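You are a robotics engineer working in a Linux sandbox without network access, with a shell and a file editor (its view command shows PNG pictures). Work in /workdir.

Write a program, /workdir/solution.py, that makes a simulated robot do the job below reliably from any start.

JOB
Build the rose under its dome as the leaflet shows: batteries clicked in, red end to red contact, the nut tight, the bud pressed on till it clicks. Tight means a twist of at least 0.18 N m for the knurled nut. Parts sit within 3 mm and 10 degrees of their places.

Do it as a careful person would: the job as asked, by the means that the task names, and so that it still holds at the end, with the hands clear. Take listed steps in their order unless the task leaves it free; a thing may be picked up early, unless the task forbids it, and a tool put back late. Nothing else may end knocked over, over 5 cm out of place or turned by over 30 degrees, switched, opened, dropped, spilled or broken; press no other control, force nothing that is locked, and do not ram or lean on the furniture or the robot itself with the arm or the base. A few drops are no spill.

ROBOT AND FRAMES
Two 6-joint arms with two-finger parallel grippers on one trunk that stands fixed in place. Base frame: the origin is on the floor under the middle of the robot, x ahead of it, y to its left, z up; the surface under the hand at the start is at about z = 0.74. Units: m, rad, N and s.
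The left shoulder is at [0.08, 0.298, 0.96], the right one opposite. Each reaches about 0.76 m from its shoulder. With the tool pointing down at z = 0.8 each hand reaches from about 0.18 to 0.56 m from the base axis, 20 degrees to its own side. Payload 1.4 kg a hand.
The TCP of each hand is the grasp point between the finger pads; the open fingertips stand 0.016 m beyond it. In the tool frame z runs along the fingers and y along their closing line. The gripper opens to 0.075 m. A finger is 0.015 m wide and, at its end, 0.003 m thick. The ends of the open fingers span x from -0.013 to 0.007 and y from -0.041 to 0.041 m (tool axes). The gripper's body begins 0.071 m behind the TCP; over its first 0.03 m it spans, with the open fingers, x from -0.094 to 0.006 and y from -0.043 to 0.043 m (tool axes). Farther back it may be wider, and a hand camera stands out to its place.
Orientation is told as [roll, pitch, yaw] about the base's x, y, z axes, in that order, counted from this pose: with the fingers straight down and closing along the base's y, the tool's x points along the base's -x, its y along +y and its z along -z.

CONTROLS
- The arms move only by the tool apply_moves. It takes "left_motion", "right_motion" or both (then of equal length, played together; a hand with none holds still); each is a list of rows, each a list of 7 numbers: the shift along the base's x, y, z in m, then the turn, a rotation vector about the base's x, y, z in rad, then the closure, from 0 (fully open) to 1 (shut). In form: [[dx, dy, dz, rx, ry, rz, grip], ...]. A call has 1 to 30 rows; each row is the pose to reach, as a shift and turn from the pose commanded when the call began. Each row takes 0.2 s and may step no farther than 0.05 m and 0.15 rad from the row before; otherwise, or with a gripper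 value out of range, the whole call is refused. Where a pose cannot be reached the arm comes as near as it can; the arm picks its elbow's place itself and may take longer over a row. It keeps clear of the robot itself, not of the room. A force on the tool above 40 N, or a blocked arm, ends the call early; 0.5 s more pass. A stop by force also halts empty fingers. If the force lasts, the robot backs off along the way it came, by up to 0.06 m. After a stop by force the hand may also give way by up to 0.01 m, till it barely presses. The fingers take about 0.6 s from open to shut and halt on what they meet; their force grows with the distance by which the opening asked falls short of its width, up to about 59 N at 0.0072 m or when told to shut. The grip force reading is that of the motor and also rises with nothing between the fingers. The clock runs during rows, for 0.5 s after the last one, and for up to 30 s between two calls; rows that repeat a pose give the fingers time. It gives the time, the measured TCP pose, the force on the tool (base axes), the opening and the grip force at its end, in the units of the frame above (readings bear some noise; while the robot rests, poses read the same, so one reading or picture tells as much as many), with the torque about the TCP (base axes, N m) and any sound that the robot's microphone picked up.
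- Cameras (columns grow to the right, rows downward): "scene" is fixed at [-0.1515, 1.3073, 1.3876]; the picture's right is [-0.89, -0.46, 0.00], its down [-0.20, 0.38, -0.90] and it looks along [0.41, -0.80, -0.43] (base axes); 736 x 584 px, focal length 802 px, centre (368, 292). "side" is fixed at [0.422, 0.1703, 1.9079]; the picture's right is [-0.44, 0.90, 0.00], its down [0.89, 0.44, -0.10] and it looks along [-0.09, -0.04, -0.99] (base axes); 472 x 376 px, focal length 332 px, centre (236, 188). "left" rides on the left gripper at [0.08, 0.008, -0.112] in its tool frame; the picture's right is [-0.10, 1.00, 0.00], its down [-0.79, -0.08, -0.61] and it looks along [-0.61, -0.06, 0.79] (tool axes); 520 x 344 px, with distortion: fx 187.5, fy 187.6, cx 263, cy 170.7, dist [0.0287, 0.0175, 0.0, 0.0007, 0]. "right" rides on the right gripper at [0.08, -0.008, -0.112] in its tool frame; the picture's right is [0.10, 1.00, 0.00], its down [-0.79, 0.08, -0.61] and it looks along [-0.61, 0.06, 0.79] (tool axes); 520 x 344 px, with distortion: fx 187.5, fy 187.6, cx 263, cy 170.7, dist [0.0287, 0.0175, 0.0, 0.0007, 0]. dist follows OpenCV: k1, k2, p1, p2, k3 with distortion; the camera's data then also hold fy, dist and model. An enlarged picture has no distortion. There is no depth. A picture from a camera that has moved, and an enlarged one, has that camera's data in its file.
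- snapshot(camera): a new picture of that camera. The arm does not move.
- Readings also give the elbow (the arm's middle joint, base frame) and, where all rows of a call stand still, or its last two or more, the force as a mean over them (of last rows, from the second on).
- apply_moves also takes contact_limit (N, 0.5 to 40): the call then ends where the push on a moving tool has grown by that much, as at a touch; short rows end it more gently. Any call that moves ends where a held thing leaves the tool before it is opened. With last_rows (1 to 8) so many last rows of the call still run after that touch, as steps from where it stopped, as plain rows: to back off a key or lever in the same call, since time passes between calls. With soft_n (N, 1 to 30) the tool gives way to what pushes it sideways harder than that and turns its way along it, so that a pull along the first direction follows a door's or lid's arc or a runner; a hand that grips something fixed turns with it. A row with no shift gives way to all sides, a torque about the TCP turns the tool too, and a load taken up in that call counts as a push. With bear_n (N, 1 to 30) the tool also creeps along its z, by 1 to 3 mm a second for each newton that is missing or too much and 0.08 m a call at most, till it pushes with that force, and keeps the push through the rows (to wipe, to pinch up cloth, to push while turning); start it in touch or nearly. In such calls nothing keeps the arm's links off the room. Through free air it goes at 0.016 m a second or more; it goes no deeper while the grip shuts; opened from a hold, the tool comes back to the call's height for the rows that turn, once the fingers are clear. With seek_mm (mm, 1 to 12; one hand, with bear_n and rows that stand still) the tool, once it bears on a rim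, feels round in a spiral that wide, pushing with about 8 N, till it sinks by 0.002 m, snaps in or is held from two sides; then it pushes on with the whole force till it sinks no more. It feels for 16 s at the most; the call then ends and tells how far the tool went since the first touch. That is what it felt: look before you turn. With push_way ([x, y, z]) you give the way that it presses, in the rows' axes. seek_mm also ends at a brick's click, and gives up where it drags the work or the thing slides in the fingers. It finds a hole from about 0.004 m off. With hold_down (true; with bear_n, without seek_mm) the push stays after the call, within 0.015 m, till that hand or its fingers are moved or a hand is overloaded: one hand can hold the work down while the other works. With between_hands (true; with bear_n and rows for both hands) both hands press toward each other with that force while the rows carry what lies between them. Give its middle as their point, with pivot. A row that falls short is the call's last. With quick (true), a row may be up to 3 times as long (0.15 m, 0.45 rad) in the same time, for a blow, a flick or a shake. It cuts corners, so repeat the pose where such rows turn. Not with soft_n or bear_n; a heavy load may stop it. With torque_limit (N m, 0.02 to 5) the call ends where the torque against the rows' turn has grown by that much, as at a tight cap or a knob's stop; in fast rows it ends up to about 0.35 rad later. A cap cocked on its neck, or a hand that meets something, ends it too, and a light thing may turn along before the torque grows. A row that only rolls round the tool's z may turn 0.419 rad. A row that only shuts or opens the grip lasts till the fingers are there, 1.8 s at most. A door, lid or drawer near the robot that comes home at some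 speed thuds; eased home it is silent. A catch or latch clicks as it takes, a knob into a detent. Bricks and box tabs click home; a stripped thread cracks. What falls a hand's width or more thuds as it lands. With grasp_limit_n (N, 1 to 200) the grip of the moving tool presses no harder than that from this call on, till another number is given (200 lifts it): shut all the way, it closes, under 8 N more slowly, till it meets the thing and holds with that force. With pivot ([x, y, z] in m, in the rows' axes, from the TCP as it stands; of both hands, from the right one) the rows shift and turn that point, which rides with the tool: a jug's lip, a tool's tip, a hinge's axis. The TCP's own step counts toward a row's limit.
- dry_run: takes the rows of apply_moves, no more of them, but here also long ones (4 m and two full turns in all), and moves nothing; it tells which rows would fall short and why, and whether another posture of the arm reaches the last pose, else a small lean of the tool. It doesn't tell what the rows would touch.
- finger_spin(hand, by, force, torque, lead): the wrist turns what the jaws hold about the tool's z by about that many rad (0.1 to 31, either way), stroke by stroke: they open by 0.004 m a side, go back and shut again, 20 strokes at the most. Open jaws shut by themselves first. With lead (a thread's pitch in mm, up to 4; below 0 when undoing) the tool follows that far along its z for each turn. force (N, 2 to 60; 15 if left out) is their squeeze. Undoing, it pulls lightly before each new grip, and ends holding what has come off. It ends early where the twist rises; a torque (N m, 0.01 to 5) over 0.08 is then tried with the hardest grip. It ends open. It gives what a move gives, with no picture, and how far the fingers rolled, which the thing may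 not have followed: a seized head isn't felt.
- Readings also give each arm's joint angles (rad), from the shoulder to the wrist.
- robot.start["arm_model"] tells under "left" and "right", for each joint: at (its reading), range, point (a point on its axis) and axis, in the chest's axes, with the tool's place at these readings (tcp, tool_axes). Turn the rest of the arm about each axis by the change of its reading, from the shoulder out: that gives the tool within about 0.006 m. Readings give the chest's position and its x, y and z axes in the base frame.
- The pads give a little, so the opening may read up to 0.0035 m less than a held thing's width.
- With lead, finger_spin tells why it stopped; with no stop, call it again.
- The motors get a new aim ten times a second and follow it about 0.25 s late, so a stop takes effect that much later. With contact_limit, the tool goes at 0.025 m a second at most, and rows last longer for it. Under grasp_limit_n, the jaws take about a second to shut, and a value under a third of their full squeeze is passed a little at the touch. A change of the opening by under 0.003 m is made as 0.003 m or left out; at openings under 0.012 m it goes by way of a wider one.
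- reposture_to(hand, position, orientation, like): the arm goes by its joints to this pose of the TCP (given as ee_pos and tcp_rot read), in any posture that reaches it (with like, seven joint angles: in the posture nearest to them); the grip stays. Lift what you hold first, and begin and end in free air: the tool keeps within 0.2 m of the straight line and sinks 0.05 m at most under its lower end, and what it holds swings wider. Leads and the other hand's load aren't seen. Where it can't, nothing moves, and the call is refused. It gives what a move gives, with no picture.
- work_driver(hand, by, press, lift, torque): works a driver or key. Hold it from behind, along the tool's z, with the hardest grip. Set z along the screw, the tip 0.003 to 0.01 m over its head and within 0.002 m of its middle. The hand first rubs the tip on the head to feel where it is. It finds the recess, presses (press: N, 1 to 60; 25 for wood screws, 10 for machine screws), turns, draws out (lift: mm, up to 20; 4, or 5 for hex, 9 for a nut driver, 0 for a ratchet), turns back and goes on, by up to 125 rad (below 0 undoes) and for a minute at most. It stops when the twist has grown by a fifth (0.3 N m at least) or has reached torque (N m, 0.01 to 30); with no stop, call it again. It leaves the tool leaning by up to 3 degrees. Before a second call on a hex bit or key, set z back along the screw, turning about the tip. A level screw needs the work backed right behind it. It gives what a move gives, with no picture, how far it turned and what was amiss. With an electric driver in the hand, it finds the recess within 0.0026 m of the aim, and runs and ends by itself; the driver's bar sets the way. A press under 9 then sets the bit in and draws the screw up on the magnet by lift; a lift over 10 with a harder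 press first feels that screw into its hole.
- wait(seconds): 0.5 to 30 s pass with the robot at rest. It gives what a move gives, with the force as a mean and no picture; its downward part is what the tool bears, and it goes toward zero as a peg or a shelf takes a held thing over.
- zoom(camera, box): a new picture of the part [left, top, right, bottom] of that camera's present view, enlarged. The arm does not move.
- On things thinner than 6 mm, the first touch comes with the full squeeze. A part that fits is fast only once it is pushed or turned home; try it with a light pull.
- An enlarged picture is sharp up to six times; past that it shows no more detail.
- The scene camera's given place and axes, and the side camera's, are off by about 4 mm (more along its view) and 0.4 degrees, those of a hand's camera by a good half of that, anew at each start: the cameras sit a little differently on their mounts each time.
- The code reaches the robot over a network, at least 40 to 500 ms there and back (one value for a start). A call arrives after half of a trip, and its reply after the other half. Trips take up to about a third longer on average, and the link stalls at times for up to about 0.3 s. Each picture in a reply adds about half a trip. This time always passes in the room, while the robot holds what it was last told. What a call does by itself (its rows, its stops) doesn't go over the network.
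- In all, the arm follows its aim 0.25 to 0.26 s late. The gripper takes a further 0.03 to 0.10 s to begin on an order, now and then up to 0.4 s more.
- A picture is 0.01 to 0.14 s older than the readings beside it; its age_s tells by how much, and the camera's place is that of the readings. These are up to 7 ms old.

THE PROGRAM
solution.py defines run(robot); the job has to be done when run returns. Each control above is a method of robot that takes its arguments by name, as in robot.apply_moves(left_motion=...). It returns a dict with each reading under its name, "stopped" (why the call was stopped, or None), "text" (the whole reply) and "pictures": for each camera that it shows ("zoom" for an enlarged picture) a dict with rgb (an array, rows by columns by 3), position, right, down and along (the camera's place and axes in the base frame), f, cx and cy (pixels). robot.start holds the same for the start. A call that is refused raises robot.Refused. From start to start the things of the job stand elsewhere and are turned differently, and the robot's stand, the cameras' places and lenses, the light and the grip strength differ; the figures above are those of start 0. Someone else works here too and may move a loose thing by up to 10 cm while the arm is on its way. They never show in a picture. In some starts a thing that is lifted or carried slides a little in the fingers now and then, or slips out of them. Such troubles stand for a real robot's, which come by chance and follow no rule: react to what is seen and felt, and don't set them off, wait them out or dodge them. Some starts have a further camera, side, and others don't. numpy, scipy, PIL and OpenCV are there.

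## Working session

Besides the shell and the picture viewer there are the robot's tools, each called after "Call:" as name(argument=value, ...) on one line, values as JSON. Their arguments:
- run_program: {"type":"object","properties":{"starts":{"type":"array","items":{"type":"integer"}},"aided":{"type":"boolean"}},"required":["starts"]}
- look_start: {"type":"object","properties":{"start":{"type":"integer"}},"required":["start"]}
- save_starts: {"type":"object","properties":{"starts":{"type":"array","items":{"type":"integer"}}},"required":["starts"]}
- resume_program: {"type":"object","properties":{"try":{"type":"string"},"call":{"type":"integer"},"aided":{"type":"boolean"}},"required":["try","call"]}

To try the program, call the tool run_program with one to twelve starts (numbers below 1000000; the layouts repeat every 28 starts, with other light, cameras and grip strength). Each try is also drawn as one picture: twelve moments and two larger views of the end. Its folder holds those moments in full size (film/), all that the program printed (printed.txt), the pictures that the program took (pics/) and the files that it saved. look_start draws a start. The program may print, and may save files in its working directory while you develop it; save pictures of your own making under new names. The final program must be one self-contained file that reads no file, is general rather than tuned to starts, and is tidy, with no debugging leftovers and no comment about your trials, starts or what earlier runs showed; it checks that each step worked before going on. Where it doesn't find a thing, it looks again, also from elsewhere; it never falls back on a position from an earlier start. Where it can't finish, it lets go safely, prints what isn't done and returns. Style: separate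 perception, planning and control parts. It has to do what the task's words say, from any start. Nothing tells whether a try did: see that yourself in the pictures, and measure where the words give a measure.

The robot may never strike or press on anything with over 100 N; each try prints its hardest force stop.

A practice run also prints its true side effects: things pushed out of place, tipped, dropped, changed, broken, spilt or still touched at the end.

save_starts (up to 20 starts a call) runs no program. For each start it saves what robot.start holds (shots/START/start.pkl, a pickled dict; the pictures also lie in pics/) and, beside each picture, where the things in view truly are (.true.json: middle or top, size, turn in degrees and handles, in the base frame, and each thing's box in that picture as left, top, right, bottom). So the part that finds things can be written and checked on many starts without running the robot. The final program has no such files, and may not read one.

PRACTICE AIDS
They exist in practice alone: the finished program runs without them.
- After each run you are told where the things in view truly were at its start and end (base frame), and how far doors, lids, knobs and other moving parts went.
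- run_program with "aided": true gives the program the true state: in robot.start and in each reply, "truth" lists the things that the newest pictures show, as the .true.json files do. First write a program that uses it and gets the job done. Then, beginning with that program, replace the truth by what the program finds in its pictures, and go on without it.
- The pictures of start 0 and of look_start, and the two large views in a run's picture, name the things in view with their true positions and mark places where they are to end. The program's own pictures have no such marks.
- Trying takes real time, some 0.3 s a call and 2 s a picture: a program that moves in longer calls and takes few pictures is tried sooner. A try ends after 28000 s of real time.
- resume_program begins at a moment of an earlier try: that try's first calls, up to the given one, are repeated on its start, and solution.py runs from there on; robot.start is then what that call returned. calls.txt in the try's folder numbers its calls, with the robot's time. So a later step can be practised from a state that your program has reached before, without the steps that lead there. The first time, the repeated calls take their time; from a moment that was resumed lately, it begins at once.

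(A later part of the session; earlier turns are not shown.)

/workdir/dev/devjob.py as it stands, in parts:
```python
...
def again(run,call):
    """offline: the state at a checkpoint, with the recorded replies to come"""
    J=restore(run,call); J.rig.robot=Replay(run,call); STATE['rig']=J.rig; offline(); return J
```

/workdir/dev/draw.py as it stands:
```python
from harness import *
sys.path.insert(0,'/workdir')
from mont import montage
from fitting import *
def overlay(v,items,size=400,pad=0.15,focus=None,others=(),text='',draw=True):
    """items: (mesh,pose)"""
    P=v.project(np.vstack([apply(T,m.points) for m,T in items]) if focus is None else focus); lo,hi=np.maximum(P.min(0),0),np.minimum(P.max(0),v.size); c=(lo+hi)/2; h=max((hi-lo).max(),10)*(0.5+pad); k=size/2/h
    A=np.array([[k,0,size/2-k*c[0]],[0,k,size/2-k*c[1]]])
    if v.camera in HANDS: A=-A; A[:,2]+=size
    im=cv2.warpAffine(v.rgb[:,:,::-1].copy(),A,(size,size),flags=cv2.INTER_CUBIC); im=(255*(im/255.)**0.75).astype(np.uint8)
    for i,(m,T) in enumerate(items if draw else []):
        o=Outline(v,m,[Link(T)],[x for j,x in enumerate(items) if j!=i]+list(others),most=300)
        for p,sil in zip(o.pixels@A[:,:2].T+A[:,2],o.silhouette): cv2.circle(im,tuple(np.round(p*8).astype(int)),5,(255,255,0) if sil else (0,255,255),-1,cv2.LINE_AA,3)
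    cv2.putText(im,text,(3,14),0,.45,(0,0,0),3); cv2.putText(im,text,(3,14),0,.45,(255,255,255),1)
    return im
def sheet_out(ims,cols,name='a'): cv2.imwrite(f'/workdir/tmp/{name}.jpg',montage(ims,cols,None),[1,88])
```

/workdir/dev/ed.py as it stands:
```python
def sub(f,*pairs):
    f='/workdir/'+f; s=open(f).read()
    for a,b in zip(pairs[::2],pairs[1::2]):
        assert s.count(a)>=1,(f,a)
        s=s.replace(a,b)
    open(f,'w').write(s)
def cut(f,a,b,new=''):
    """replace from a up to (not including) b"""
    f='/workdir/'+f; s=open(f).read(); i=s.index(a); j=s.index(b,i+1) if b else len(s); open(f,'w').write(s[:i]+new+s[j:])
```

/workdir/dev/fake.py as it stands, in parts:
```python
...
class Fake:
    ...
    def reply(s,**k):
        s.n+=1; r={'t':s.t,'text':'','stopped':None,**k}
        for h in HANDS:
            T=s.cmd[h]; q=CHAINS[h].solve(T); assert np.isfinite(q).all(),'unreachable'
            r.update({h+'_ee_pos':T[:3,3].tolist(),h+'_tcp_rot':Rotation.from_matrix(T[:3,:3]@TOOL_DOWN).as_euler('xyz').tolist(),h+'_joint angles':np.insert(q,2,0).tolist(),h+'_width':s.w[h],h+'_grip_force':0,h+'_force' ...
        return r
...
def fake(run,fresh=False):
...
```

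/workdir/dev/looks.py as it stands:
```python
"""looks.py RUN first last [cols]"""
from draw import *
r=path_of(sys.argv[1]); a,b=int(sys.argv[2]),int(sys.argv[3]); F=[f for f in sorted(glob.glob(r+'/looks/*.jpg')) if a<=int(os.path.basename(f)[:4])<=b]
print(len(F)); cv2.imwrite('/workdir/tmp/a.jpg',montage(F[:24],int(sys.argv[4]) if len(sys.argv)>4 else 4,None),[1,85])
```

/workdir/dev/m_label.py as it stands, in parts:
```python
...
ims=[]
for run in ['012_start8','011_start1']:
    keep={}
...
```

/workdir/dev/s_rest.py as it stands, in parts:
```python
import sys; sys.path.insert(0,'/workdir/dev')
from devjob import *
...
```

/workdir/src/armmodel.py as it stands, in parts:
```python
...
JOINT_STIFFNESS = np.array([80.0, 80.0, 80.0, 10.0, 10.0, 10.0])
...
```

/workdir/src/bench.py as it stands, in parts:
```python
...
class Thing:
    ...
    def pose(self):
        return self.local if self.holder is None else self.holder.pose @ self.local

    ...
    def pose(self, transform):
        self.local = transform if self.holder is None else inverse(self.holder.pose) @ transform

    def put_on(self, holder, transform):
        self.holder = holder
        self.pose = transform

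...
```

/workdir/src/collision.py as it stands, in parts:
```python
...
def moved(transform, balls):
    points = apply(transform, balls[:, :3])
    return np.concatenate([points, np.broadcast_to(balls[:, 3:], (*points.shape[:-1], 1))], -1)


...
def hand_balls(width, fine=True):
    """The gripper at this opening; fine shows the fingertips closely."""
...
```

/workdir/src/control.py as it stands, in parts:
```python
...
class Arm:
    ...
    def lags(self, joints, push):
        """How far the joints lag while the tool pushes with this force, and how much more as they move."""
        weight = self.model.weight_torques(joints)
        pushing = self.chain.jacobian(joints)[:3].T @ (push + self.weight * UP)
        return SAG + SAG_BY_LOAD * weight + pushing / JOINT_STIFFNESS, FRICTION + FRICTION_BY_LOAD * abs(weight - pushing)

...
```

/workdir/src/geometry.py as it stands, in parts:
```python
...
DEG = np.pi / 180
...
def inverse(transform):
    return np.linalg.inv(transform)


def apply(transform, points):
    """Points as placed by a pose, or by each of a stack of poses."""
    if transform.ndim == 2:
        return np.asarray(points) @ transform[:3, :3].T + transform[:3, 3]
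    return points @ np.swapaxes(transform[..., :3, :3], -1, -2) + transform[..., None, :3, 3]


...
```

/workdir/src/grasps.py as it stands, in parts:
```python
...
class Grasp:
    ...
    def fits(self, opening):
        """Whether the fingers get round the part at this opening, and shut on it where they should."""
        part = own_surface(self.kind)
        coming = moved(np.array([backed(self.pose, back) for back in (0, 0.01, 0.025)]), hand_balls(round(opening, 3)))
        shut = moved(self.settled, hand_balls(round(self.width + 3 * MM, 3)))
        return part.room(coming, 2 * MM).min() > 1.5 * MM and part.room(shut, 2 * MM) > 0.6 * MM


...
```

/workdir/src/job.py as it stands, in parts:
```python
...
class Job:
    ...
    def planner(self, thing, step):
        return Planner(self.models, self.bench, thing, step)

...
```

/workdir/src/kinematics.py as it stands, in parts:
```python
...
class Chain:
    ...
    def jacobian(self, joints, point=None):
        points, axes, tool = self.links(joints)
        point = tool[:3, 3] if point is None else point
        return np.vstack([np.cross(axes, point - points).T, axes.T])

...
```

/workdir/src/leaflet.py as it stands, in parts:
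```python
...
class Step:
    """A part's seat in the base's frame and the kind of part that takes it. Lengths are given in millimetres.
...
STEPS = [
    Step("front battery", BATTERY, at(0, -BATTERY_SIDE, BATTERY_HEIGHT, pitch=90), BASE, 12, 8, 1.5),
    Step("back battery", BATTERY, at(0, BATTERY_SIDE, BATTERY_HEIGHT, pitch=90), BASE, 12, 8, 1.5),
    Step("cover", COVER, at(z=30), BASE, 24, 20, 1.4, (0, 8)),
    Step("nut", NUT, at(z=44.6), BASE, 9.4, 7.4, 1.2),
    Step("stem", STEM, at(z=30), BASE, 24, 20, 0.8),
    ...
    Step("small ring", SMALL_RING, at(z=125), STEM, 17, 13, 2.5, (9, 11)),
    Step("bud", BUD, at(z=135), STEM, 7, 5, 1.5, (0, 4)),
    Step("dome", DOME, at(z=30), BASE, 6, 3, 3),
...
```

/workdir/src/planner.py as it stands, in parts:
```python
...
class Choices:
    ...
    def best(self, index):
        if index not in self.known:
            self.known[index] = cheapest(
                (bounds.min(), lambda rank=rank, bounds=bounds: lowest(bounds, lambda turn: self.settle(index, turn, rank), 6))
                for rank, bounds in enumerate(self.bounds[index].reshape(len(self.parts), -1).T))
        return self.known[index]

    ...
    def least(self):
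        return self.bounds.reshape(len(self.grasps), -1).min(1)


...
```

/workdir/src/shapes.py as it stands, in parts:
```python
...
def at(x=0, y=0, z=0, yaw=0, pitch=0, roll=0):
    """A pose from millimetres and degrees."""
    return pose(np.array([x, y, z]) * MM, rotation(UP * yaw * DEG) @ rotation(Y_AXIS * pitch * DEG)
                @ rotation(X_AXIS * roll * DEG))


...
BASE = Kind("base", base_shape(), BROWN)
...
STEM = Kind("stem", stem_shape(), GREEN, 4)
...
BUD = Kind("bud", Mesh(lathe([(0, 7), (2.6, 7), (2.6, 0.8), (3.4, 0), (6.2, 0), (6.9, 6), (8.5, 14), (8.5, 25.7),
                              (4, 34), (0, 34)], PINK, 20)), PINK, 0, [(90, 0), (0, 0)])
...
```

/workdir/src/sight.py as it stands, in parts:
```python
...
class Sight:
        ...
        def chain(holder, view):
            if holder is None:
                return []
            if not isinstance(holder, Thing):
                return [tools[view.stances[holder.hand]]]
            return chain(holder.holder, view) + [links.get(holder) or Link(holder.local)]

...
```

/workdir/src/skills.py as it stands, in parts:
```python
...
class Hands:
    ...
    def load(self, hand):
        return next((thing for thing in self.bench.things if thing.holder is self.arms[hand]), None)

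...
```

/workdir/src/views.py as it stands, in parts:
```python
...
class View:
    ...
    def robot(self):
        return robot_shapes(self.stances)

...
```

View /workdir/runs/026_start9/film.png

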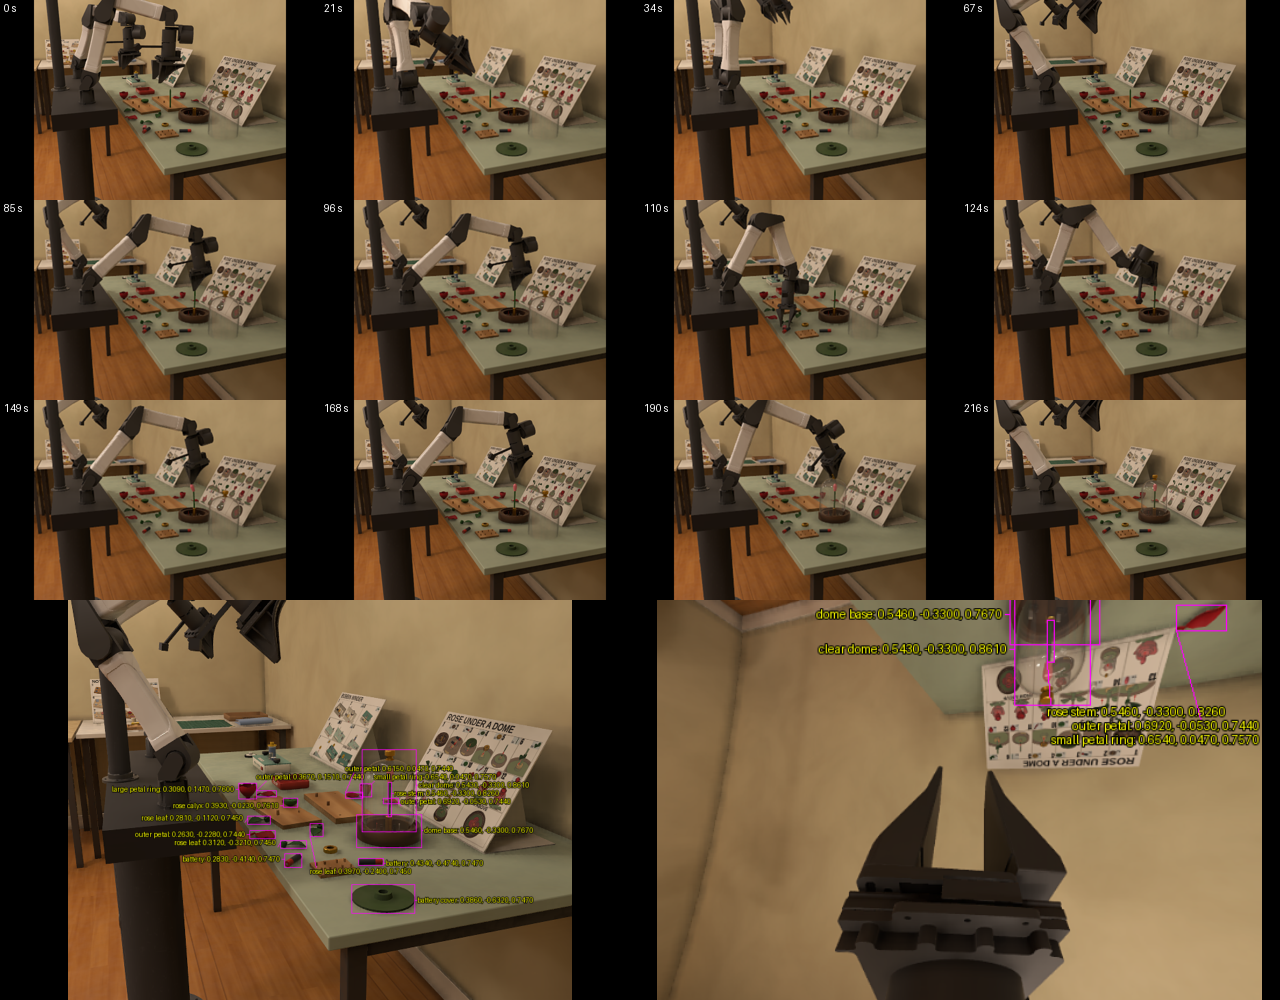

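```bash
cd /workdir; export OMP_NUM_THREADS=1; sed -n '/pushed .-2.1/,$p' runs/026_start10/notes.txt | cut -c1-150 | head -30; cd dev; python3 looks.py 026_start10 188 232 4; cat ../src/armmodel.py; cat > t.py <<'EOF'
from devjob import *
for run,call in (('026_start9',199),('026_start10',184)):
    J=again(run,call); rig=J.rig; old=rig.play
    def play(poses,*a,**k):
        old(poses,*a,**k)
        for h in poses:
            arm=rig.arms[h]; st,fr=arm.lags(arm.joints,np.zeros(3)); col=arm.chain.jacobian(arm.joints)[2]/JOINT_STIFFNESS
            r=arm.stance.lag-st; w=(r/fr)@(col/fr)/((col/fr)@(col/fr))
            print(rig.robot.n,h,bool(J.hands.load(h)),(r*1e3).round(1),'w %.1f'%w,rig.reply[h+'_force'])
    rig.play=play
    try: J.run()
    except End as e: print(e)
    except Exception as e: print(e)
EOF
timeout 500 python3 t.py | head -60
```

```text
[221] pushed [-2.1 0.9 7.1] snap
[224] aim dome 0.48 d[1.2 -0.7 -2.5 2deg] base 0.62 d[0.3 -0.4 -0.0 0deg] sc/si
[229] lowered [-0.3 1.3 0. ] [-1.1 -2.4 8.2] [-2.8 5. 8.1] 6.0
[231] pushed [-3.2 4.9 8.3] snap
[234] aim dome 0.46 d[0.7 -0.8 -5.2 2deg] base 0.61 d[0.2 -0.2 -0.1 0deg] sc/si
[239] lowered [0.3 1.7 0. ] [-1.3 3.5 13. ] [-5.1 14.6 12.9] 6.0
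[241] pushed [-5.2 13.9 12.2] snap
[244] aim dome 0.37 d[3.7 -0.5 -3.0 2deg] base 0.59 d[-0.3 0.3 0.1 0deg] sc/si
[245] TROUBLE the dome is not seen in the fingers
[247] hold dome 0.37 d[2.2 0.9 -0.5 1deg] sc
[251] hold dome 0.44 d[3.9 -1.5 -1.5 2deg] le/sc/si
[252] moved large ring 423.5 32.4
[262] refit large ring 0.39
[262] refit petal 0.5
[262] refit petal 0.66
[262] [0.6514 0.2161] [('large ring', 0.41), ('large ring', 0.37), ('large ring', 0.33), ('large ring', 0.31), ('large ring', 0.28)]
[262] [0.6594 0.2361] [('large ring', 0.43), ('large ring', 0.36), ('large ring', 0.34), ('large ring', 0.3), ('large ring', 0.3)]
[262] [0.6356 0.2266] [('large ring', 0.42), ('large ring', 0.32), ('large ring', 0.31), ('large ring', 0.29), ('large ring', 0.29)]
[262] found large ring 0.42 [635.2 226.3 761.1] 3.4
[262] seat 0.2 45.3 0.0
[265] aim dome 0.36 d[0.1 -0.2 -0.1 2deg] base 0.72 d[0.1 -0.4 0.0 0deg] sc
[266] TROUBLE the dome is not seen in the fingers
[268] hold dome 0.47 d[0.7 -0.2 2.2 1deg] sc
[269] seat 0.2 46.4 0.0
[272] aim dome 0.34 d[0.7 -0.1 -0.6 2deg] base 0.73 d[0.4 -0.7 0.0 0deg] sc
[273] TROUBLE the dome is not seen in the fingers
14
import numpy as np
from geometry import *
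from kinematics import *

# ----------------------------------------------------------------------------
# Where an arm truly is, given what its motors read.
# ----------------------------------------------------------------------------
JOINT_STIFFNESS = np.array([80.0, 80.0, 80.0, 10.0, 10.0, 10.0])
LINK_MASSES = np.array([1.47, 0.98, 0.47, 0.40, 0.70])
JOINT_SCATTER = np.array([1.1, 0.6, 0.6, 0.6, 0.8, 0.8]) * 1e-3


def camera_mount(side):
    axes = np.array([[-0.0973 * side, 0.9953, 0.0], [-0.7873, -0.077 * side, -0.6117]])
    return pose([0.0796, 0.0079 * side, -0.1115], frame(np.cross(*axes), axes[1]))


class ArmModel:
    """An arm with its errors: camera seat, joint zeros, flex, play and the seat of its foot."""

    SEAT, ZERO, FLEX, PLAY, LAG, FOOT = (slice(6 * i, 6 * i + 6) for i in range(6))
    USUAL = np.r_[np.zeros(12), [0, 0.8, 1.0, 5.0, 8.0, 0], [0, 0, 0, 1.5, 1.5, 0],
                  [-300, -60, -50, -50, -100, -130], np.zeros(6)] * 1e-3
    DOUBT = np.r_[[2.5, 2.5, 4, 4, 4, 4], [20, 20, 20, 35, 30, 30], [0.01, 0.4, 0.6, 2, 4, 0.01],
                  [0.01, 0.01, 0.01, 1.5, 1.5, 0.01], [100, 40, 30, 30, 60, 60], [15, 15, 15, 15, 15, 0.01]] * 1e-3

    def __init__(self, hand):
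        self.hand = hand
        self.chain = CHAINS[hand]
        self.mount = camera_mount(self.chain.side)
        self.values, self.expected, self.doubt = self.USUAL.copy(), self.USUAL.copy(), np.diag(self.DOUBT ** 2)

    @property
    def foot(self):
        shift = self.values[self.FOOT]
        return pose(self.chain.foot + shift[:3], rotation(shift[3:])) @ pose(-self.chain.foot)

    @property
    def camera_in_tool(self):
        seat = self.values[self.SEAT]
        return self.mount @ pose(seat[:3], rotation(seat[3:]))

    def weight_torques(self, joints):
        points, axes, tool = self.chain.links(joints)
        centres = np.vstack([(points[1:5] + points[2:6]) / 2, apply(tool, [-0.044, 0, -0.09])])
        arms = centres[None] - points[:, None]
        carried = np.arange(6)[:, None] <= np.arange(1, 6)[None]
        moments = np.cross(arms, -9.81 * UP) * (LINK_MASSES * carried)[..., None]
        return (moments.sum(1) * axes).sum(1)

    def terms(self, joints, lag):
        """Matrix that turns the zero, flex, play and lag values into joint errors."""
        torque = self.weight_torques(joints)
        lag = np.clip(lag, [-0.007, -0.06, -0.06, -0.06, -0.02, -0.02], [0.007, 0.06, 0.06, 0.06, 0.02, 0.02])
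        return np.hstack([np.eye(6), np.diag(torque), np.diag(np.tanh(torque / 0.03)), np.diag(lag)])

    def joint_errors(self, joints, lag):
        return self.terms(joints, lag) @ self.values[self.ZERO.start:self.LAG.stop]

    def tool(self, joints, lag):
        """True tool pose at these readings; lag is the command less the reading."""
        return self.foot @ self.chain.forward(joints + self.joint_errors(joints, lag))

    def solve(self, tools):
        """The true joint angles for these tool poses."""
        return self.chain.solve(inverse(self.foot) @ tools)

    def forward(self, joints):
        return self.foot @ self.chain.forward(joints)

    def slack(self, joints):
        """How far both the true angles and their readings stand from the joints' ends."""
        return np.minimum(self.chain.slack(joints), self.chain.slack(joints - self.values[self.ZERO]))

    def camera(self, joints, lag):
        """True camera pose, and how it changes with the model's values and with the joints."""
        terms = self.terms(joints, lag)
        true = joints + terms @ self.values[self.ZERO.start:self.LAG.stop]
        placed = self.chain.forward(true) @ self.camera_in_tool
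        by_joints = self.chain.jacobian(true, placed[:3, 3])
        by_foot = np.eye(6)
        by_foot[:3, 3:] = -skew(placed[:3, 3] - self.chain.foot)
        by_seat = np.kron(np.eye(2), placed[:3, :3])
        return self.foot @ placed, np.hstack([by_seat, by_joints @ terms, by_foot]), by_joints
201 right False [  3.1 -17.   22.  -19.1  -8.4   0.4] w 1.4 [-0.1, 0.6, 0.6]
204 right False [  5.7  10.7   4.5 -16.4  10.5   7.9] w 1.1 [-0.6, 1.2, 0.3]
205 right False [  3.7  10.    4.6 -16.3   9.1   5.9] w 1.2 [-4.9, 2.5, 0.5]
206 right True [  1.9   4.4 -16.7 -10.8  -3.7   3.7] w 1.5 [-5.1, 3.0, -1.7]
209 right True [ -3.4  -5.4   2.3 -23.9 -14.7   6.8] w 2.4 [2.4, 0.1, 0.2]
210 right True [ -1.4  -2.5   6.2 -30.4  -8.8   3.2] w 2.7 [1.4, -0.5, -0.4]
213 right True [  6.2 -16.2  -6.  -32.4  -2.    3.6] w 3.1 [1.5, -0.5, -2.3]
216 right True [  1.3 -15.1  -9.5 -29.2 -13.9  -4. ] w 3.1 [0.6, 0.3, -2.0]
219 right True [  2.9 -15.2  -8.7 -32.3  -7.8   2.6] w 3.3 [-2.1, -0.2, -2.4]
220 right True [  4.6 -11.    3.8 -30.2  -7.5   0.5] w 2.7 [4.5, -0.3, -0.3]
221 right True [  2.7  -4.4  -7.8 -22.8  -5.2  -9.3] w 2.2 [-2.0, 0.0, -1.9]
222 right True [ -4.9   8.7 -15.  -17.   -4.6  -5.4] w 1.8 [-3.5, 1.2, -2.7]
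223 right True [ -5.4   0.9  -8.1 -22.   -0.9  -4.6] w 2.1 [-7.1, 1.4, -3.8]
224 right True [  0.4  -2.5  21.1 -39.7   9.2   0.7] w 2.9 [2.6, -0.2, 3.0]
225 right True [ 1.5 29.8 22.6 50.2 17.6 -3.5] w -5.1 [-0.4, -0.1, 2.5]
226 right True [ 1.4 10.   6.8  2.4  8.2 -3.5] w -0.5 [-4.7, 0.9, -1.5]
227 right True [  5.6   3.8 -10.2  -8.1   5.6  -3.6] w 0.8 [-5.0, 0.7, -2.5]
230 right True [  3.2 -14.6   8.  -27.4   3.3  -0.4] w 2.3 [-1.9, 0.0, -3.2]
231 right True [  1.2 -14.5   8.  -27.6  -8.1  -8.7] w 2.4 [2.4, -0.6, -0.7]
232 right True [ -1.6   7.8  -9.3 -28.7  -7.7  -7. ] w 2.8 [-1.4, 1.6, -0.9]
233 right True [  3.9   1.8 -10.7 -22.7  -5.5  -5.7] w 2.3 [-4.3, 0.7, -2.8]
234 right True [  2.6 -12.7  19.1 -25.   -3.8  -3.6] w 1.9 [2.8, -0.2, 0.9]
235 right True [  2.7 -14.7  23.3 -22.4   4.   -1.4] w 1.5 [3.0, -1.0, 1.4]
236 right False [  1.5 -12.3  16.9 -14.8   2.9  -1.4] w 1.0 [2.3, -1.4, 0.5]
237 right False [ -4.7 -13.5  -4.5   0.9 -10.8  -6.7] w 0.2 [-0.3, 0.7, -2.5]
241 right False [ 7.6 -6.8 10.3  5.9 14.2 11.5] w -0.1 [1.5, -0.3, 2.4]
The rose stands under its dome.
186 right False [ -2.9  12.9   2.9 -10.8   1.9   3.8] w 0.7 [2.3, -1.3, 1.1]
189 right False [-1.  16.2 -4.5 -4.3 -0.1 -4.8] w 0.3 [-4.1, 2.3, -1.6]
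190 right False [-1.3 12.7  0.6 -5.5  1.9 -4.9] w 0.4 [0.9, -0.5, 2.6]
191 right True [ -0.1   9.4 -29.   -6.8   2.4  -3.6] w 1.0 [-4.9, 2.5, -2.9]
194 right True [  1.2 -19.6   3.3 -33.9   2.4  -2.5] w 2.9 [2.4, 0.2, 0.6]
195 right True [ -2.    2.7   8.  -38.   -1.8  -1.5] w 2.9 [-0.2, 1.8, 1.0]
198 right True [  4.3 -12.2  -7.5 -26.4   6.    2. ] w 2.3 [1.3, -0.3, -2.7]
201 right True [ -2.8  -8.2   7.3 -38.1 -12.8   5.7] w 2.9 [1.3, 1.3, 1.2]
204 right True [ -3.8  -8.7  12.1 -39.1 -17.7   5. ] w 2.9 [2.6, 0.4, 1.0]
205 right True [ -3.9   5.7  13.6 -36.6 -18.1   3.6] w 2.5 [-2.0, -0.5, 1.9]
206 right True [ -1.8  12.7   9.3 -24.9 -12.2   3.1] w 1.6 [-0.8, 0.1, 2.8]
207 right True [  4.4   9.6  -0.1 -27.  -11.1  10.5] w 2.0 [-1.1, -0.5, 0.1]
208 right True [  2.2  11.5  -0.8 -26.  -14.9  10.4] w 1.9 [-2.8, -0.4, -0.5]
209 right True [ -5.6   1.3  21.4 -11.8 -10.6   4.4] w 0.6 [1.8, 1.3, 2.7]
210 right True [-3.2 25.8 28.4 59.5 -2.2  7.2] w -4.8 [-0.3, 0.3, 4.4]
211 right True [-4.7  7.3  6.2  3.1 -3.4  4.1] w -0.4 [-3.2, -0.6, -1.0]
212 right True [ -5.4  -1.6 -13.3   5.2  -7.1   5. ] w -0.2 [-1.5, -0.1, -2.9]
215 right True [ -6.9   9.3  -5.7 -19.4  -8.7   2.7] w 1.5 [-2.7, -0.1, -2.1]
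216 right True [ -6.8   7.   -0.9 -21.6  -8.2  -4.2] w 1.6 [-2.8, 0.2, -1.9]
217 right True [ -7.9   8.2  -3.7 -27.5  -8.1  -9. ] w 2.1 [-4.9, -0.6, 0.2]
218 right True [ -4.8   9.2  -4.7 -32.5  -2.4  -9. ] w 2.5 [-1.7, -0.5, 0.4]
219 right True [  1.8   0.6  29.  -34.1   9.4  -5.1] w 2.0 [1.0, -1.1, 3.6]
220 right True [ 1.3 27.6 23.5 64.5  7.2 -6.1] w -5.2 [-0.1, -0.7, 5.2]
221 right True [ 0.7  6.8  6.4  3.2  3.6 -4.4] w -0.4 [-3.4, -1.7, 0.8]
222 right True [ -1.5   1.8 -13.6  -0.4   9.   -5.2] w 0.2 [-2.1, 1.0, -3.3]
225 right True [ -6.1  -5.8   8.1 -23.6  -3.    1.4] w 1.6 [2.9, 1.3, 0.8]
226 right True [ -4.9  11.5   5.5 -20.2   4.9   4.5] w 1.3 [-2.8, -0.2, -0.2]
227 right True [ -5.3  10.3  -2.5 -28.7   8.1  -2.2] w 2.0 [-4.1, 0.0, 0.1]
228 right True [ -8.1  12.5  -5.3 -30.6   6.1  -8.8] w 2.1 [-3.3, 0.4, 1.4]
229 right True [ -2.7   5.8  17.6 -14.6  10.3  -5.7] w 0.7 [1.3, 0.9, 2.7]
230 right True [-3.1 29.6 29.  63.5 12.2 -1. ] w -4.9 [1.1, 0.7, 6.1]
231 right True [-2.7  8.6  5.   4.9  6.2 -1.5] w -0.5 [1.4, 1.4, 3.1]
232 right True [ -0.8   5.2 -14.3  10.    7.9   2.3] w -0.6 [-2.2, -0.6, -1.7]
```

View /workdir/tmp/a.jpg

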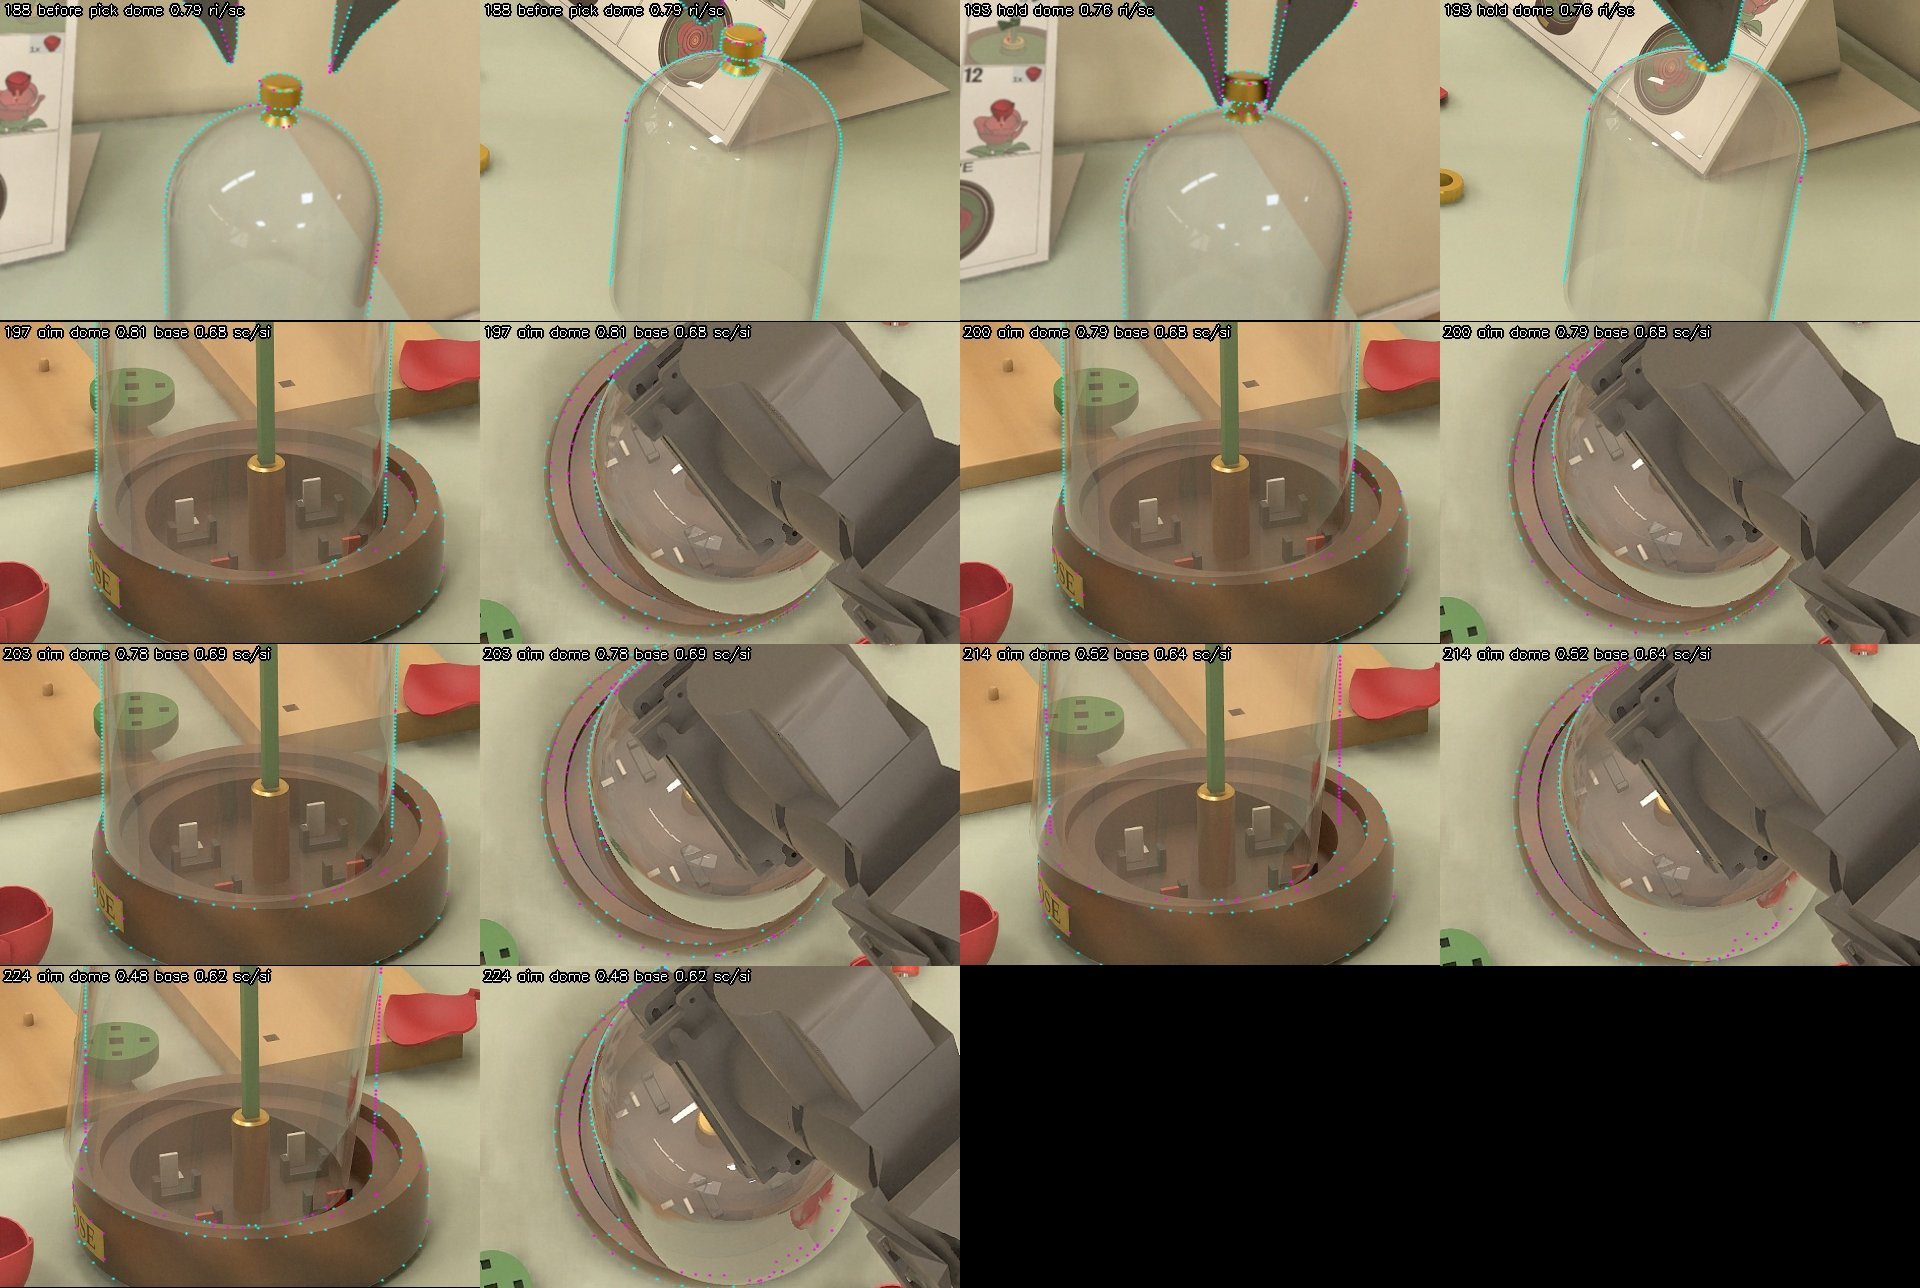

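```bash
cd /workdir; export OMP_NUM_THREADS=1; tail -5 runs/026_start9/notes.txt | cut -c1-170; cd dev; python3 - <<'EOF'
import sys; sys.path.insert(0,'/workdir/dev')
from ed import *
sub('src/leaflet.py','Step("bud", BUD, at(z=135), STEM, 7, 5, 1.5, (0, 4))','Step("bud", BUD, at(z=137), STEM, 5, 3, 1.5, (0, 2))')
EOF
cat > t.py <<'EOF'
from fake import *
J=fake('012_start8'); b=J.bench; base=b.of(BASE)[0]; print(base.middle)
for s in STEPS[:15]:
    t=[t for t in b.of(s.kind) if t.holder is None][0]; t.put_on(base,base.pose@s.seat)
pl=J.planner(b.of(BUD)[0],STEPS[15])
for h in HANDS:
    P=pl.places[h]; print(h,[(i,round(np.arctan2(-g.pose[0,2],-g.pose[2,2])/DEG),round(float(P.least[i]),1),P.best(i) and round(float(P.best(i).cost),1)) for i,g in enumerate(pl.grasps) if P.least[i]<9 and i<42])
P=pl.places['right']
for i in range(3,18):
  g=pl.grasps[i]; out=[]
  for k in range(0,8):
    tool=P.parts[k]@g.pose; B=moved(tool,hand_balls(.020)); d=P.obstacles.tree.query(B[:,:3])[0]-B[:,3]; j=d.argmin(); out.append((round(d.min()*1e3,1),(apply(inverse(tool),B[j,:3])*1e3).round(),(apply(inverse(base.pose),B[j,:3])*1e3).round()[2]))
  print(round(np.arctan2(-g.pose[0,2],-g.pose[2,2])/DEG),[float(o[0]) for o in out],max(out,key=lambda o:o[0])[1:], g.fits(g.openings[0]))
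EOF
timeout 300 python3 t.py
```

```text
[234] lowered [-0.7 0. 0. ] [ 1.5 -0. 4.4] [1.8 0.6 1.3] 6.0
[235] down [ 2.1 -0.2 1.1] 0.0
[240] raw [2.5 1.3 0.6]
[240] CHECK dome 0.76 d[2.5 1.3 0.6 0deg] base 0.67 d[0.1 -0.1 -0.1 2deg] [2.5 1.3 0.6] 0 ri/sc/si
[240] ===== dome t=212
[ 0.4762 -0.1469  0.7668]
left [(2, -96, 1.0, None), (3, -84, 0.6, None), (4, -72, 0.5, 1.4), (5, -60, 0.3, 1.2), (6, -48, 0.2, 0.9), (7, -36, 0.2, 0.8), (23, -96, 1.0, None), (24, -84, 0.6, None), (25, -72, 0.5, 1.4), (26, -60, 0.3, 1.1), (27, -48, 0.2, 0.8), (28, -36, 0.2, 0.7)]
right [(3, -84, 0.6, None), (4, -72, 0.5, 1.4), (5, -60, 0.3, 1.2), (6, -48, 0.2, 0.9), (7, -36, 0.1, 0.7), (8, -24, 0.1, 0.6), (9, -12, 0.0, 0.6), (10, 0, 0.3, 0.9), (11, 12, 0.1, 0.7), (12, 24, 0.1, 0.6), (13, 36, 0.1, 0.9), (14, 48, 0.2, None), (15, 60, 0.4, None), (16, 72, 0.5, None), (24, -84, 0.6, None), (25, -72, 0.5, 1.4), (26, -60, 0.3, 1.2), (27, -48, 0.2, 0.9), (28, -36, 0.1, 0.7), (29, -24, 0.1, 0.6), (30, -12, 0.0, 0.5), (31, 0, 0.3, 0.9), (32, 12, 0.1, 0.6), (33, 24, 0.1, 0.5), (34, 36, 0.1, 0.8), (35, 48, 0.2, None), (36, 60, 0.4, None), (37, 72, 0.5, None)]
-84 [0.0, 0.0, -0.1, -0.0, 0.0, -0.1, -0.2, -0.1] (array([  1., -15.,   5.]), np.float64(161.0)) True
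-72 [0.0, -0.0, -0.1, 0.1, -0.1, 0.0, 0.0, -0.1] (array([  6., -15.,   5.]), np.float64(158.0)) True
-60 [0.0, 0.1, 0.1, 0.4, 0.7, 0.1, 0.1, 0.1] (array([  6., -14.,   9.]), np.float64(158.0)) True
-48 [-0.0, 0.2, 0.7, 1.2, 1.2, 0.3, 0.4, 0.1] (array([ 6., 14.,  9.]), np.float64(159.0)) True
-36 [0.7, 0.7, 1.1, 1.5, 1.5, 0.7, 0.4, 0.5] (array([ 6., 14.,  9.]), np.float64(160.0)) True
-24 [0.9, 1.3, 1.5, 1.9, 1.5, 1.0, 1.0, 1.1] (array([ 6., 14., 12.]), np.float64(159.0)) True
-12 [1.4, 1.5, 1.7, 2.0, 1.6, 1.2, 1.1, 1.1] (array([ 6., 13., 13.]), np.float64(160.0)) True
0 [1.5, 1.5, 1.7, 1.8, 1.9, 1.2, 1.3, 1.2] (array([-8., 14., 12.]), np.float64(163.0)) True
12 [1.5, 1.3, 1.2, 1.1, 1.0, 1.3, 1.3, 1.5] (array([  6., -13.,  15.]), np.float64(162.0)) True
24 [1.6, 0.8, 0.3, -0.0, 0.3, 0.2, 0.8, 1.4] (array([-8., 14., 12.]), np.float64(160.0)) True
36 [0.4, -0.1, 0.1, -0.0, 0.0, -0.0, 0.1, 0.0] (array([-13.,  12.,   6.]), np.float64(160.0)) True
48 [-0.2, -1.3, -0.8, -0.0, -1.0, -1.4, -0.0, -1.3] (array([-14., -12.,   5.]), np.float64(157.0)) True
60 [-2.0, -1.7, -1.3, -2.1, -2.7, -2.6, -2.0, -1.7] (array([-31., -13., -14.]), np.float64(149.0)) True
72 [-2.8, -2.7, -2.9, -3.0, -3.2, -3.2, -2.8, -2.7] (array([-23., -12., -17.]), np.float64(150.0)) True
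84 [-3.3, -3.0, -3.2, -2.9, -2.7, -2.7, -3.3, -3.0] (array([-31., -13., -14.]), np.float64(135.0)) True
```

```bash
cd /workdir; cat src/views.py src/meshes.py; sed -n 1,245p src/spotting.py | grep -n "^def \|^class \|    def " 
```

```text
from functools import cached_property
import cv2
import numpy as np
from geometry import *
from kinematics import *
from colours import *
from robotshape import *

# ----------------------------------------------------------------------------
# Pictures, and the uncertain poses that their cameras hang on.
# ----------------------------------------------------------------------------


class Link:
    """A pose that a fit may change, with what was believed of it before (in its own axes); rigid if no doubt is given."""

    def __init__(self, transform, covariance=None):
        self.pose = self.expected = transform
        self.covariance = self.posterior = covariance

    @classmethod
    def upright(cls, transform, covariance):
        """A link whose covariance is given in the parent's axes."""
        back = np.kron(np.eye(2), transform[:3, :3].T)
        return cls(transform, back @ covariance @ back.T)


def chained(links):
    result = np.eye(4)
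    for link in links:
        result = result @ link.pose
    return result


class View:
    """A picture without distortion; stances tell how the arms stood when it was taken."""

    def __init__(self, camera, picture, stances):
        self.camera, self.stances = camera, stances
        self.rgb = np.ascontiguousarray(picture["rgb"])
        self.focal = float(picture["f"])
        self.centre = np.array([picture["cx"], picture["cy"]]) - 0.5
        self.size = np.array(self.rgb.shape[1::-1])
        if picture.get("dist") is not None:
            flat = np.array([[self.focal, 0, self.centre[0]], [0, self.focal, self.centre[1]], [0, 0, 1]])
            lens = flat.copy()
            lens[1, 1] = picture.get("fy", self.focal)
            maps = cv2.initUndistortRectifyMap(lens, np.array(picture["dist"], float), None, flat,
                                               tuple(map(int, self.size)), cv2.CV_32FC1)
            self.rgb = cv2.remap(self.rgb, *maps, cv2.INTER_CUBIC, borderMode=cv2.BORDER_REPLICATE)
        self.given = pose(picture["position"], frame(picture["along"], picture["down"]))
        self.links = [Link(self.given)]
        self.palette = None
        self.pyramid = [cv2.GaussianBlur(self.rgb, (0, 0), 0.6)]

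    @property
    def pose(self):
        return chained(self.links)

    @cached_property
    def robot(self):
        return robot_shapes(self.stances)

    @cached_property
    def hidden(self):
        return self.covered(self.robot, 3)

    def forget(self):
        """Drops what was worked out from an earlier calibration."""
        for name in ("robot", "hidden"):
            self.__dict__.pop(name, None)

    def covered(self, placed, margin=0):
        """Which pixels these meshes cover, with a margin in pixels."""
        mask, back = np.zeros(self.rgb.shape[:2], np.uint8), inverse(self.pose)
        for mesh, transform in placed:
            local = apply(back @ transform, mesh.points)
            pixels = np.clip(self.pixels(local), -3e4, 3e4)
            beyond = np.packbits(np.hstack([pixels < 0, pixels > self.size, local[:, 2:] < 0.01]), axis=1)[:, 0]
            shown = np.bitwise_and.reduce(beyond[mesh.faces], 1) == 0
            shown &= mesh.normals @ inverse(back @ transform)[:3, 3] > mesh.offsets
            for corners in np.round(pixels[mesh.faces[shown]]).astype(np.int32):
                cv2.fillConvexPoly(mask, corners, 1)
        return cv2.dilate(mask, np.ones((2 * margin + 1,) * 2, np.uint8)) > 0

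    def pixels(self, local):
        """Pixels of points given in the camera's frame."""
        return local[..., :2] * (self.focal / np.maximum(local[..., 2:], 0.01)) + self.centre

    def project(self, points):
        return self.pixels(apply(inverse(self.pose), points))

    def rays(self, pixels):
        flat = (np.asarray(pixels, float) - self.centre) / self.focal
        return unit(np.concatenate([flat, np.ones_like(flat[..., :1])], -1) @ self.pose[:3, :3].T)

    def inside(self, pixels, margin=0):
        return ((pixels >= margin) & (pixels <= self.size - 1 - margin)).all(-1)

    def shows(self, points):
        """Which points lie in the picture, and not where the robot is."""
        local = apply(inverse(self.pose), points)
        pixels = self.pixels(local)
        columns, rows = np.moveaxis(np.clip(np.round(pixels), 0, self.size - 1).astype(int), -1, 0)
        return self.inside(pixels) & (local[..., 2] > 0.03) & ~self.hidden[rows, columns]

    def pixel_slopes(self, points):
        """How the pixels of points change with the points: (..., 2, 3)."""
        local = apply(inverse(self.pose), points)
        depth = np.maximum(local[..., 2:], 0.01)
        axes = self.pose[:3, :3].T
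        return (axes[:2] - (local[..., :2] / depth)[..., None] * axes[2]) * (self.focal / depth)[..., None]

    def blurred(self, step):
        """The picture, halved so often that samples this many pixels apart do not alias, and how often."""
        level = max(0, int(np.log2(step * 1.2)))
        while len(self.pyramid) <= level:
            self.pyramid.append(cv2.pyrDown(self.pyramid[-1]))
        return self.pyramid[level], level

    def sample(self, pixels, step=1.0):
        """The colours at a grid of pixels."""
        image, level = self.blurred(step)
        spots = (pixels / 2 ** level).astype(np.float32)
        return cv2.remap(image, spots[..., 0], spots[..., 1], cv2.INTER_LINEAR,
                         borderMode=cv2.BORDER_REPLICATE).astype(np.float32)
from functools import lru_cache
import numpy as np
from geometry import *

# ----------------------------------------------------------------------------
# Triangle meshes. The builders take millimetres.
# ----------------------------------------------------------------------------
RED, GREEN, PINK, BRASS, DARK, BROWN, WOOD, WHITE, GLASS, TABLE = range(10)
UNKNOWN = -1


class Solid:
    """A skin over a stack of rings, with one colour or one for each band."""

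    def __init__(self, rings, colour, closed=False):
        rings = np.asarray(rings, float) * MM
        count, around = rings.shape[:2]
        index = np.arange(count * around).reshape(count, around)
        lower, upper = (index, np.roll(index, -1, 0)) if closed else (index[:-1], index[1:])
        quads = np.stack([lower, np.roll(lower, -1, 1), np.roll(upper, -1, 1), upper], -1).reshape(-1, 4)
        self.points = rings.reshape(-1, 3)
        self.faces = quads[:, [0, 1, 2, 0, 2, 3]].reshape(-1, 3)
        self.colours = np.repeat(np.broadcast_to(colour, len(lower)), 2 * around)
        if np.linalg.det((self.points - self.points.mean(0))[self.faces]).sum() < 0:
            self.faces = self.faces[:, ::-1]

    def at(self, transform):
        self.points = apply(transform, self.points)
        return self


def lathe(profile, colour, around=32, closed=False, square=()):
    """A turned solid from (radius, height) pairs; the rings listed in square are squares of that half width."""
    angles = np.arange(around) * 2 * np.pi / around
    circle = np.stack([np.cos(angles), np.sin(angles)], 1)
    rings = []
    for index, (radius, height) in enumerate(profile):
        scale = 1 / abs(circle).max(1, keepdims=True) if index in square else 1 + (np.pi / around) ** 2 / 3
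        rings.append(np.column_stack([circle * scale * max(radius, 1e-3), np.full(around, height)]))
    return Solid(rings, colour, closed)


def capped(rings, colour):
    rings = np.asarray(rings, float)
    ends = [ring.mean(0) + (ring - ring.mean(0)) * 1e-3 for ring in rings[[0, -1]]]
    return Solid([ends[0], *rings, ends[1]], colour)


def block(low, high, colour):
    outline = [(low[0], low[1]), (high[0], low[1]), (high[0], high[1]), (low[0], high[1])]
    return capped([[(x, y, z) for x, y in outline] for z in (low[2], high[2])], colour)


def sheet(grid, thickness, colour):
    """A thin wall about a grid of points."""
    half = unit(np.cross(np.gradient(grid, axis=0), np.gradient(grid, axis=1))) * thickness / 2
    share = np.r_[1e-3, np.ones(len(grid)), 1e-3][:, None, None]
    rows = np.r_[0, np.arange(len(grid)), -1]
    return Solid(np.hstack([grid[rows] + half[rows] * share, (grid[rows] - half[rows] * share)[:, ::-1]]), colour)


class Mesh:
    """Solids joined into one body, with the edges that can show in a picture."""

    def __init__(self, *solids):
        starts = np.cumsum([0] + [len(solid.points) for solid in solids])
        self.points = np.vstack([solid.points for solid in solids])
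        self.faces = np.vstack([solid.faces + start for solid, start in zip(solids, starts)])
        self.colours = np.concatenate([solid.colours for solid in solids])
        corners = self.points[self.faces]
        normals = np.cross(corners[:, 1] - corners[:, 0], corners[:, 2] - corners[:, 0])
        self.areas = np.linalg.norm(normals, axis=1) / 2
        self.normals = normals / np.maximum(2 * self.areas, 1e-30)[:, None]
        self.offsets = (self.normals * corners[:, 0]).sum(1)
        self.middle = (self.points.min(0) + self.points.max(0)) / 2
        self.radius = np.linalg.norm(self.points - self.middle, axis=1).max()
        pairs = np.stack([self.faces, np.roll(self.faces, -1, 1)], -1).reshape(-1, 2)
        keys = pairs.min(1) * len(self.points) + pairs.max(1)
        order = np.argsort(keys, kind="stable")
        twins = np.flatnonzero(np.diff(keys[order]) == 0)
        self.edges, self.sides = pairs[order[twins]], np.stack([order[twins], order[twins + 1]], 1) // 3
        first, second = self.normals[self.sides.T]
        along = unit(self.points[self.edges[:, 1]] - self.points[self.edges[:, 0]])
        self.convex = (np.cross(first, second) * along).sum(1) > 0
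        self.marked = ((first * second).sum(1) < 0.77) | (np.ptp(self.colours[self.sides], axis=1) > 0)

    def outline(self, eye):
        """Edges seen from the eye, each with a seen face on its left; those faces; which edges are silhouettes."""
        left, right = (self.normals @ eye > self.offsets)[self.sides.T]
        chosen = np.flatnonzero(((left != right) & self.convex) | (left & right & self.marked))
        flip = ~left[chosen]
        return (np.where(flip[:, None], self.edges[chosen, ::-1], self.edges[chosen]),
                self.sides[chosen, flip.astype(int)], (left != right)[chosen])

    @lru_cache(256)
    def scatter(self, gap):
        """Points about this far apart on the surface, and the faces that they lie on."""
        count = int(self.areas.sum() / gap ** 2 * 6) + 50
        faces = np.searchsorted(np.cumsum(self.areas), (np.arange(count) + 0.5) / count * self.areas.sum())
        u, v = np.sqrt(np.arange(count) * 0.7548777 % 1), np.arange(count) * 0.5698403 % 1
        points = (self.points[self.faces[faces]] * np.stack([1 - u, u * (1 - v), u * v], 1)[..., None]).sum(1)
        points, faces = np.vstack([self.points[self.faces[:, 0]], points]), np.r_[np.arange(len(self.faces)), faces]
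        kept = np.unique(np.floor(points / gap).astype(int), axis=0, return_index=True)[1]
        return points[kept], faces[kept]
16:def votes(views, points):
32:class Chart:
37:    def __init__(self, views, low, high):
42:    def shares(self, colours, heights):
48:    def under(self, points, margin=0):
54:    def peak(self, shares):
58:    def footprint(self, kind, shares, yaws):
73:def meets(view, points, scenery, depth=15 * MM):
81:def best_views(views, spot, radius, count, scenery=()):
101:def attitudes(kind):
112:class Patch:
115:    def __init__(self, view, spot, cell, half, colours, scenery):
128:    def cells(self, offsets):
133:    def gains(self, clouds, channels, shifts, size):
146:def surroundings(scenery, spot, radius):
152:def hovering(kind, transform, scenery):
161:def grounded(kind, transform):
166:def silhouette_gains(kind, lying, centre, shifts, views, scenery):
177:def ranked_poses(kind, lying, places, gains, least_turn):
189:def likely_poses(kind, spot, views, scenery):
207:def ball_grid(count):
213:def nearby_poses(kind, transform, views, scenery):
224:def free_link(kind, transform, shift, angle):
230:def fit_part(kind, transform, views, scenery, reaches=(4 * MM, 2.5 * MM, 1.5 * MM)):
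238:def spun_to_marks(kind, transform, views):
```

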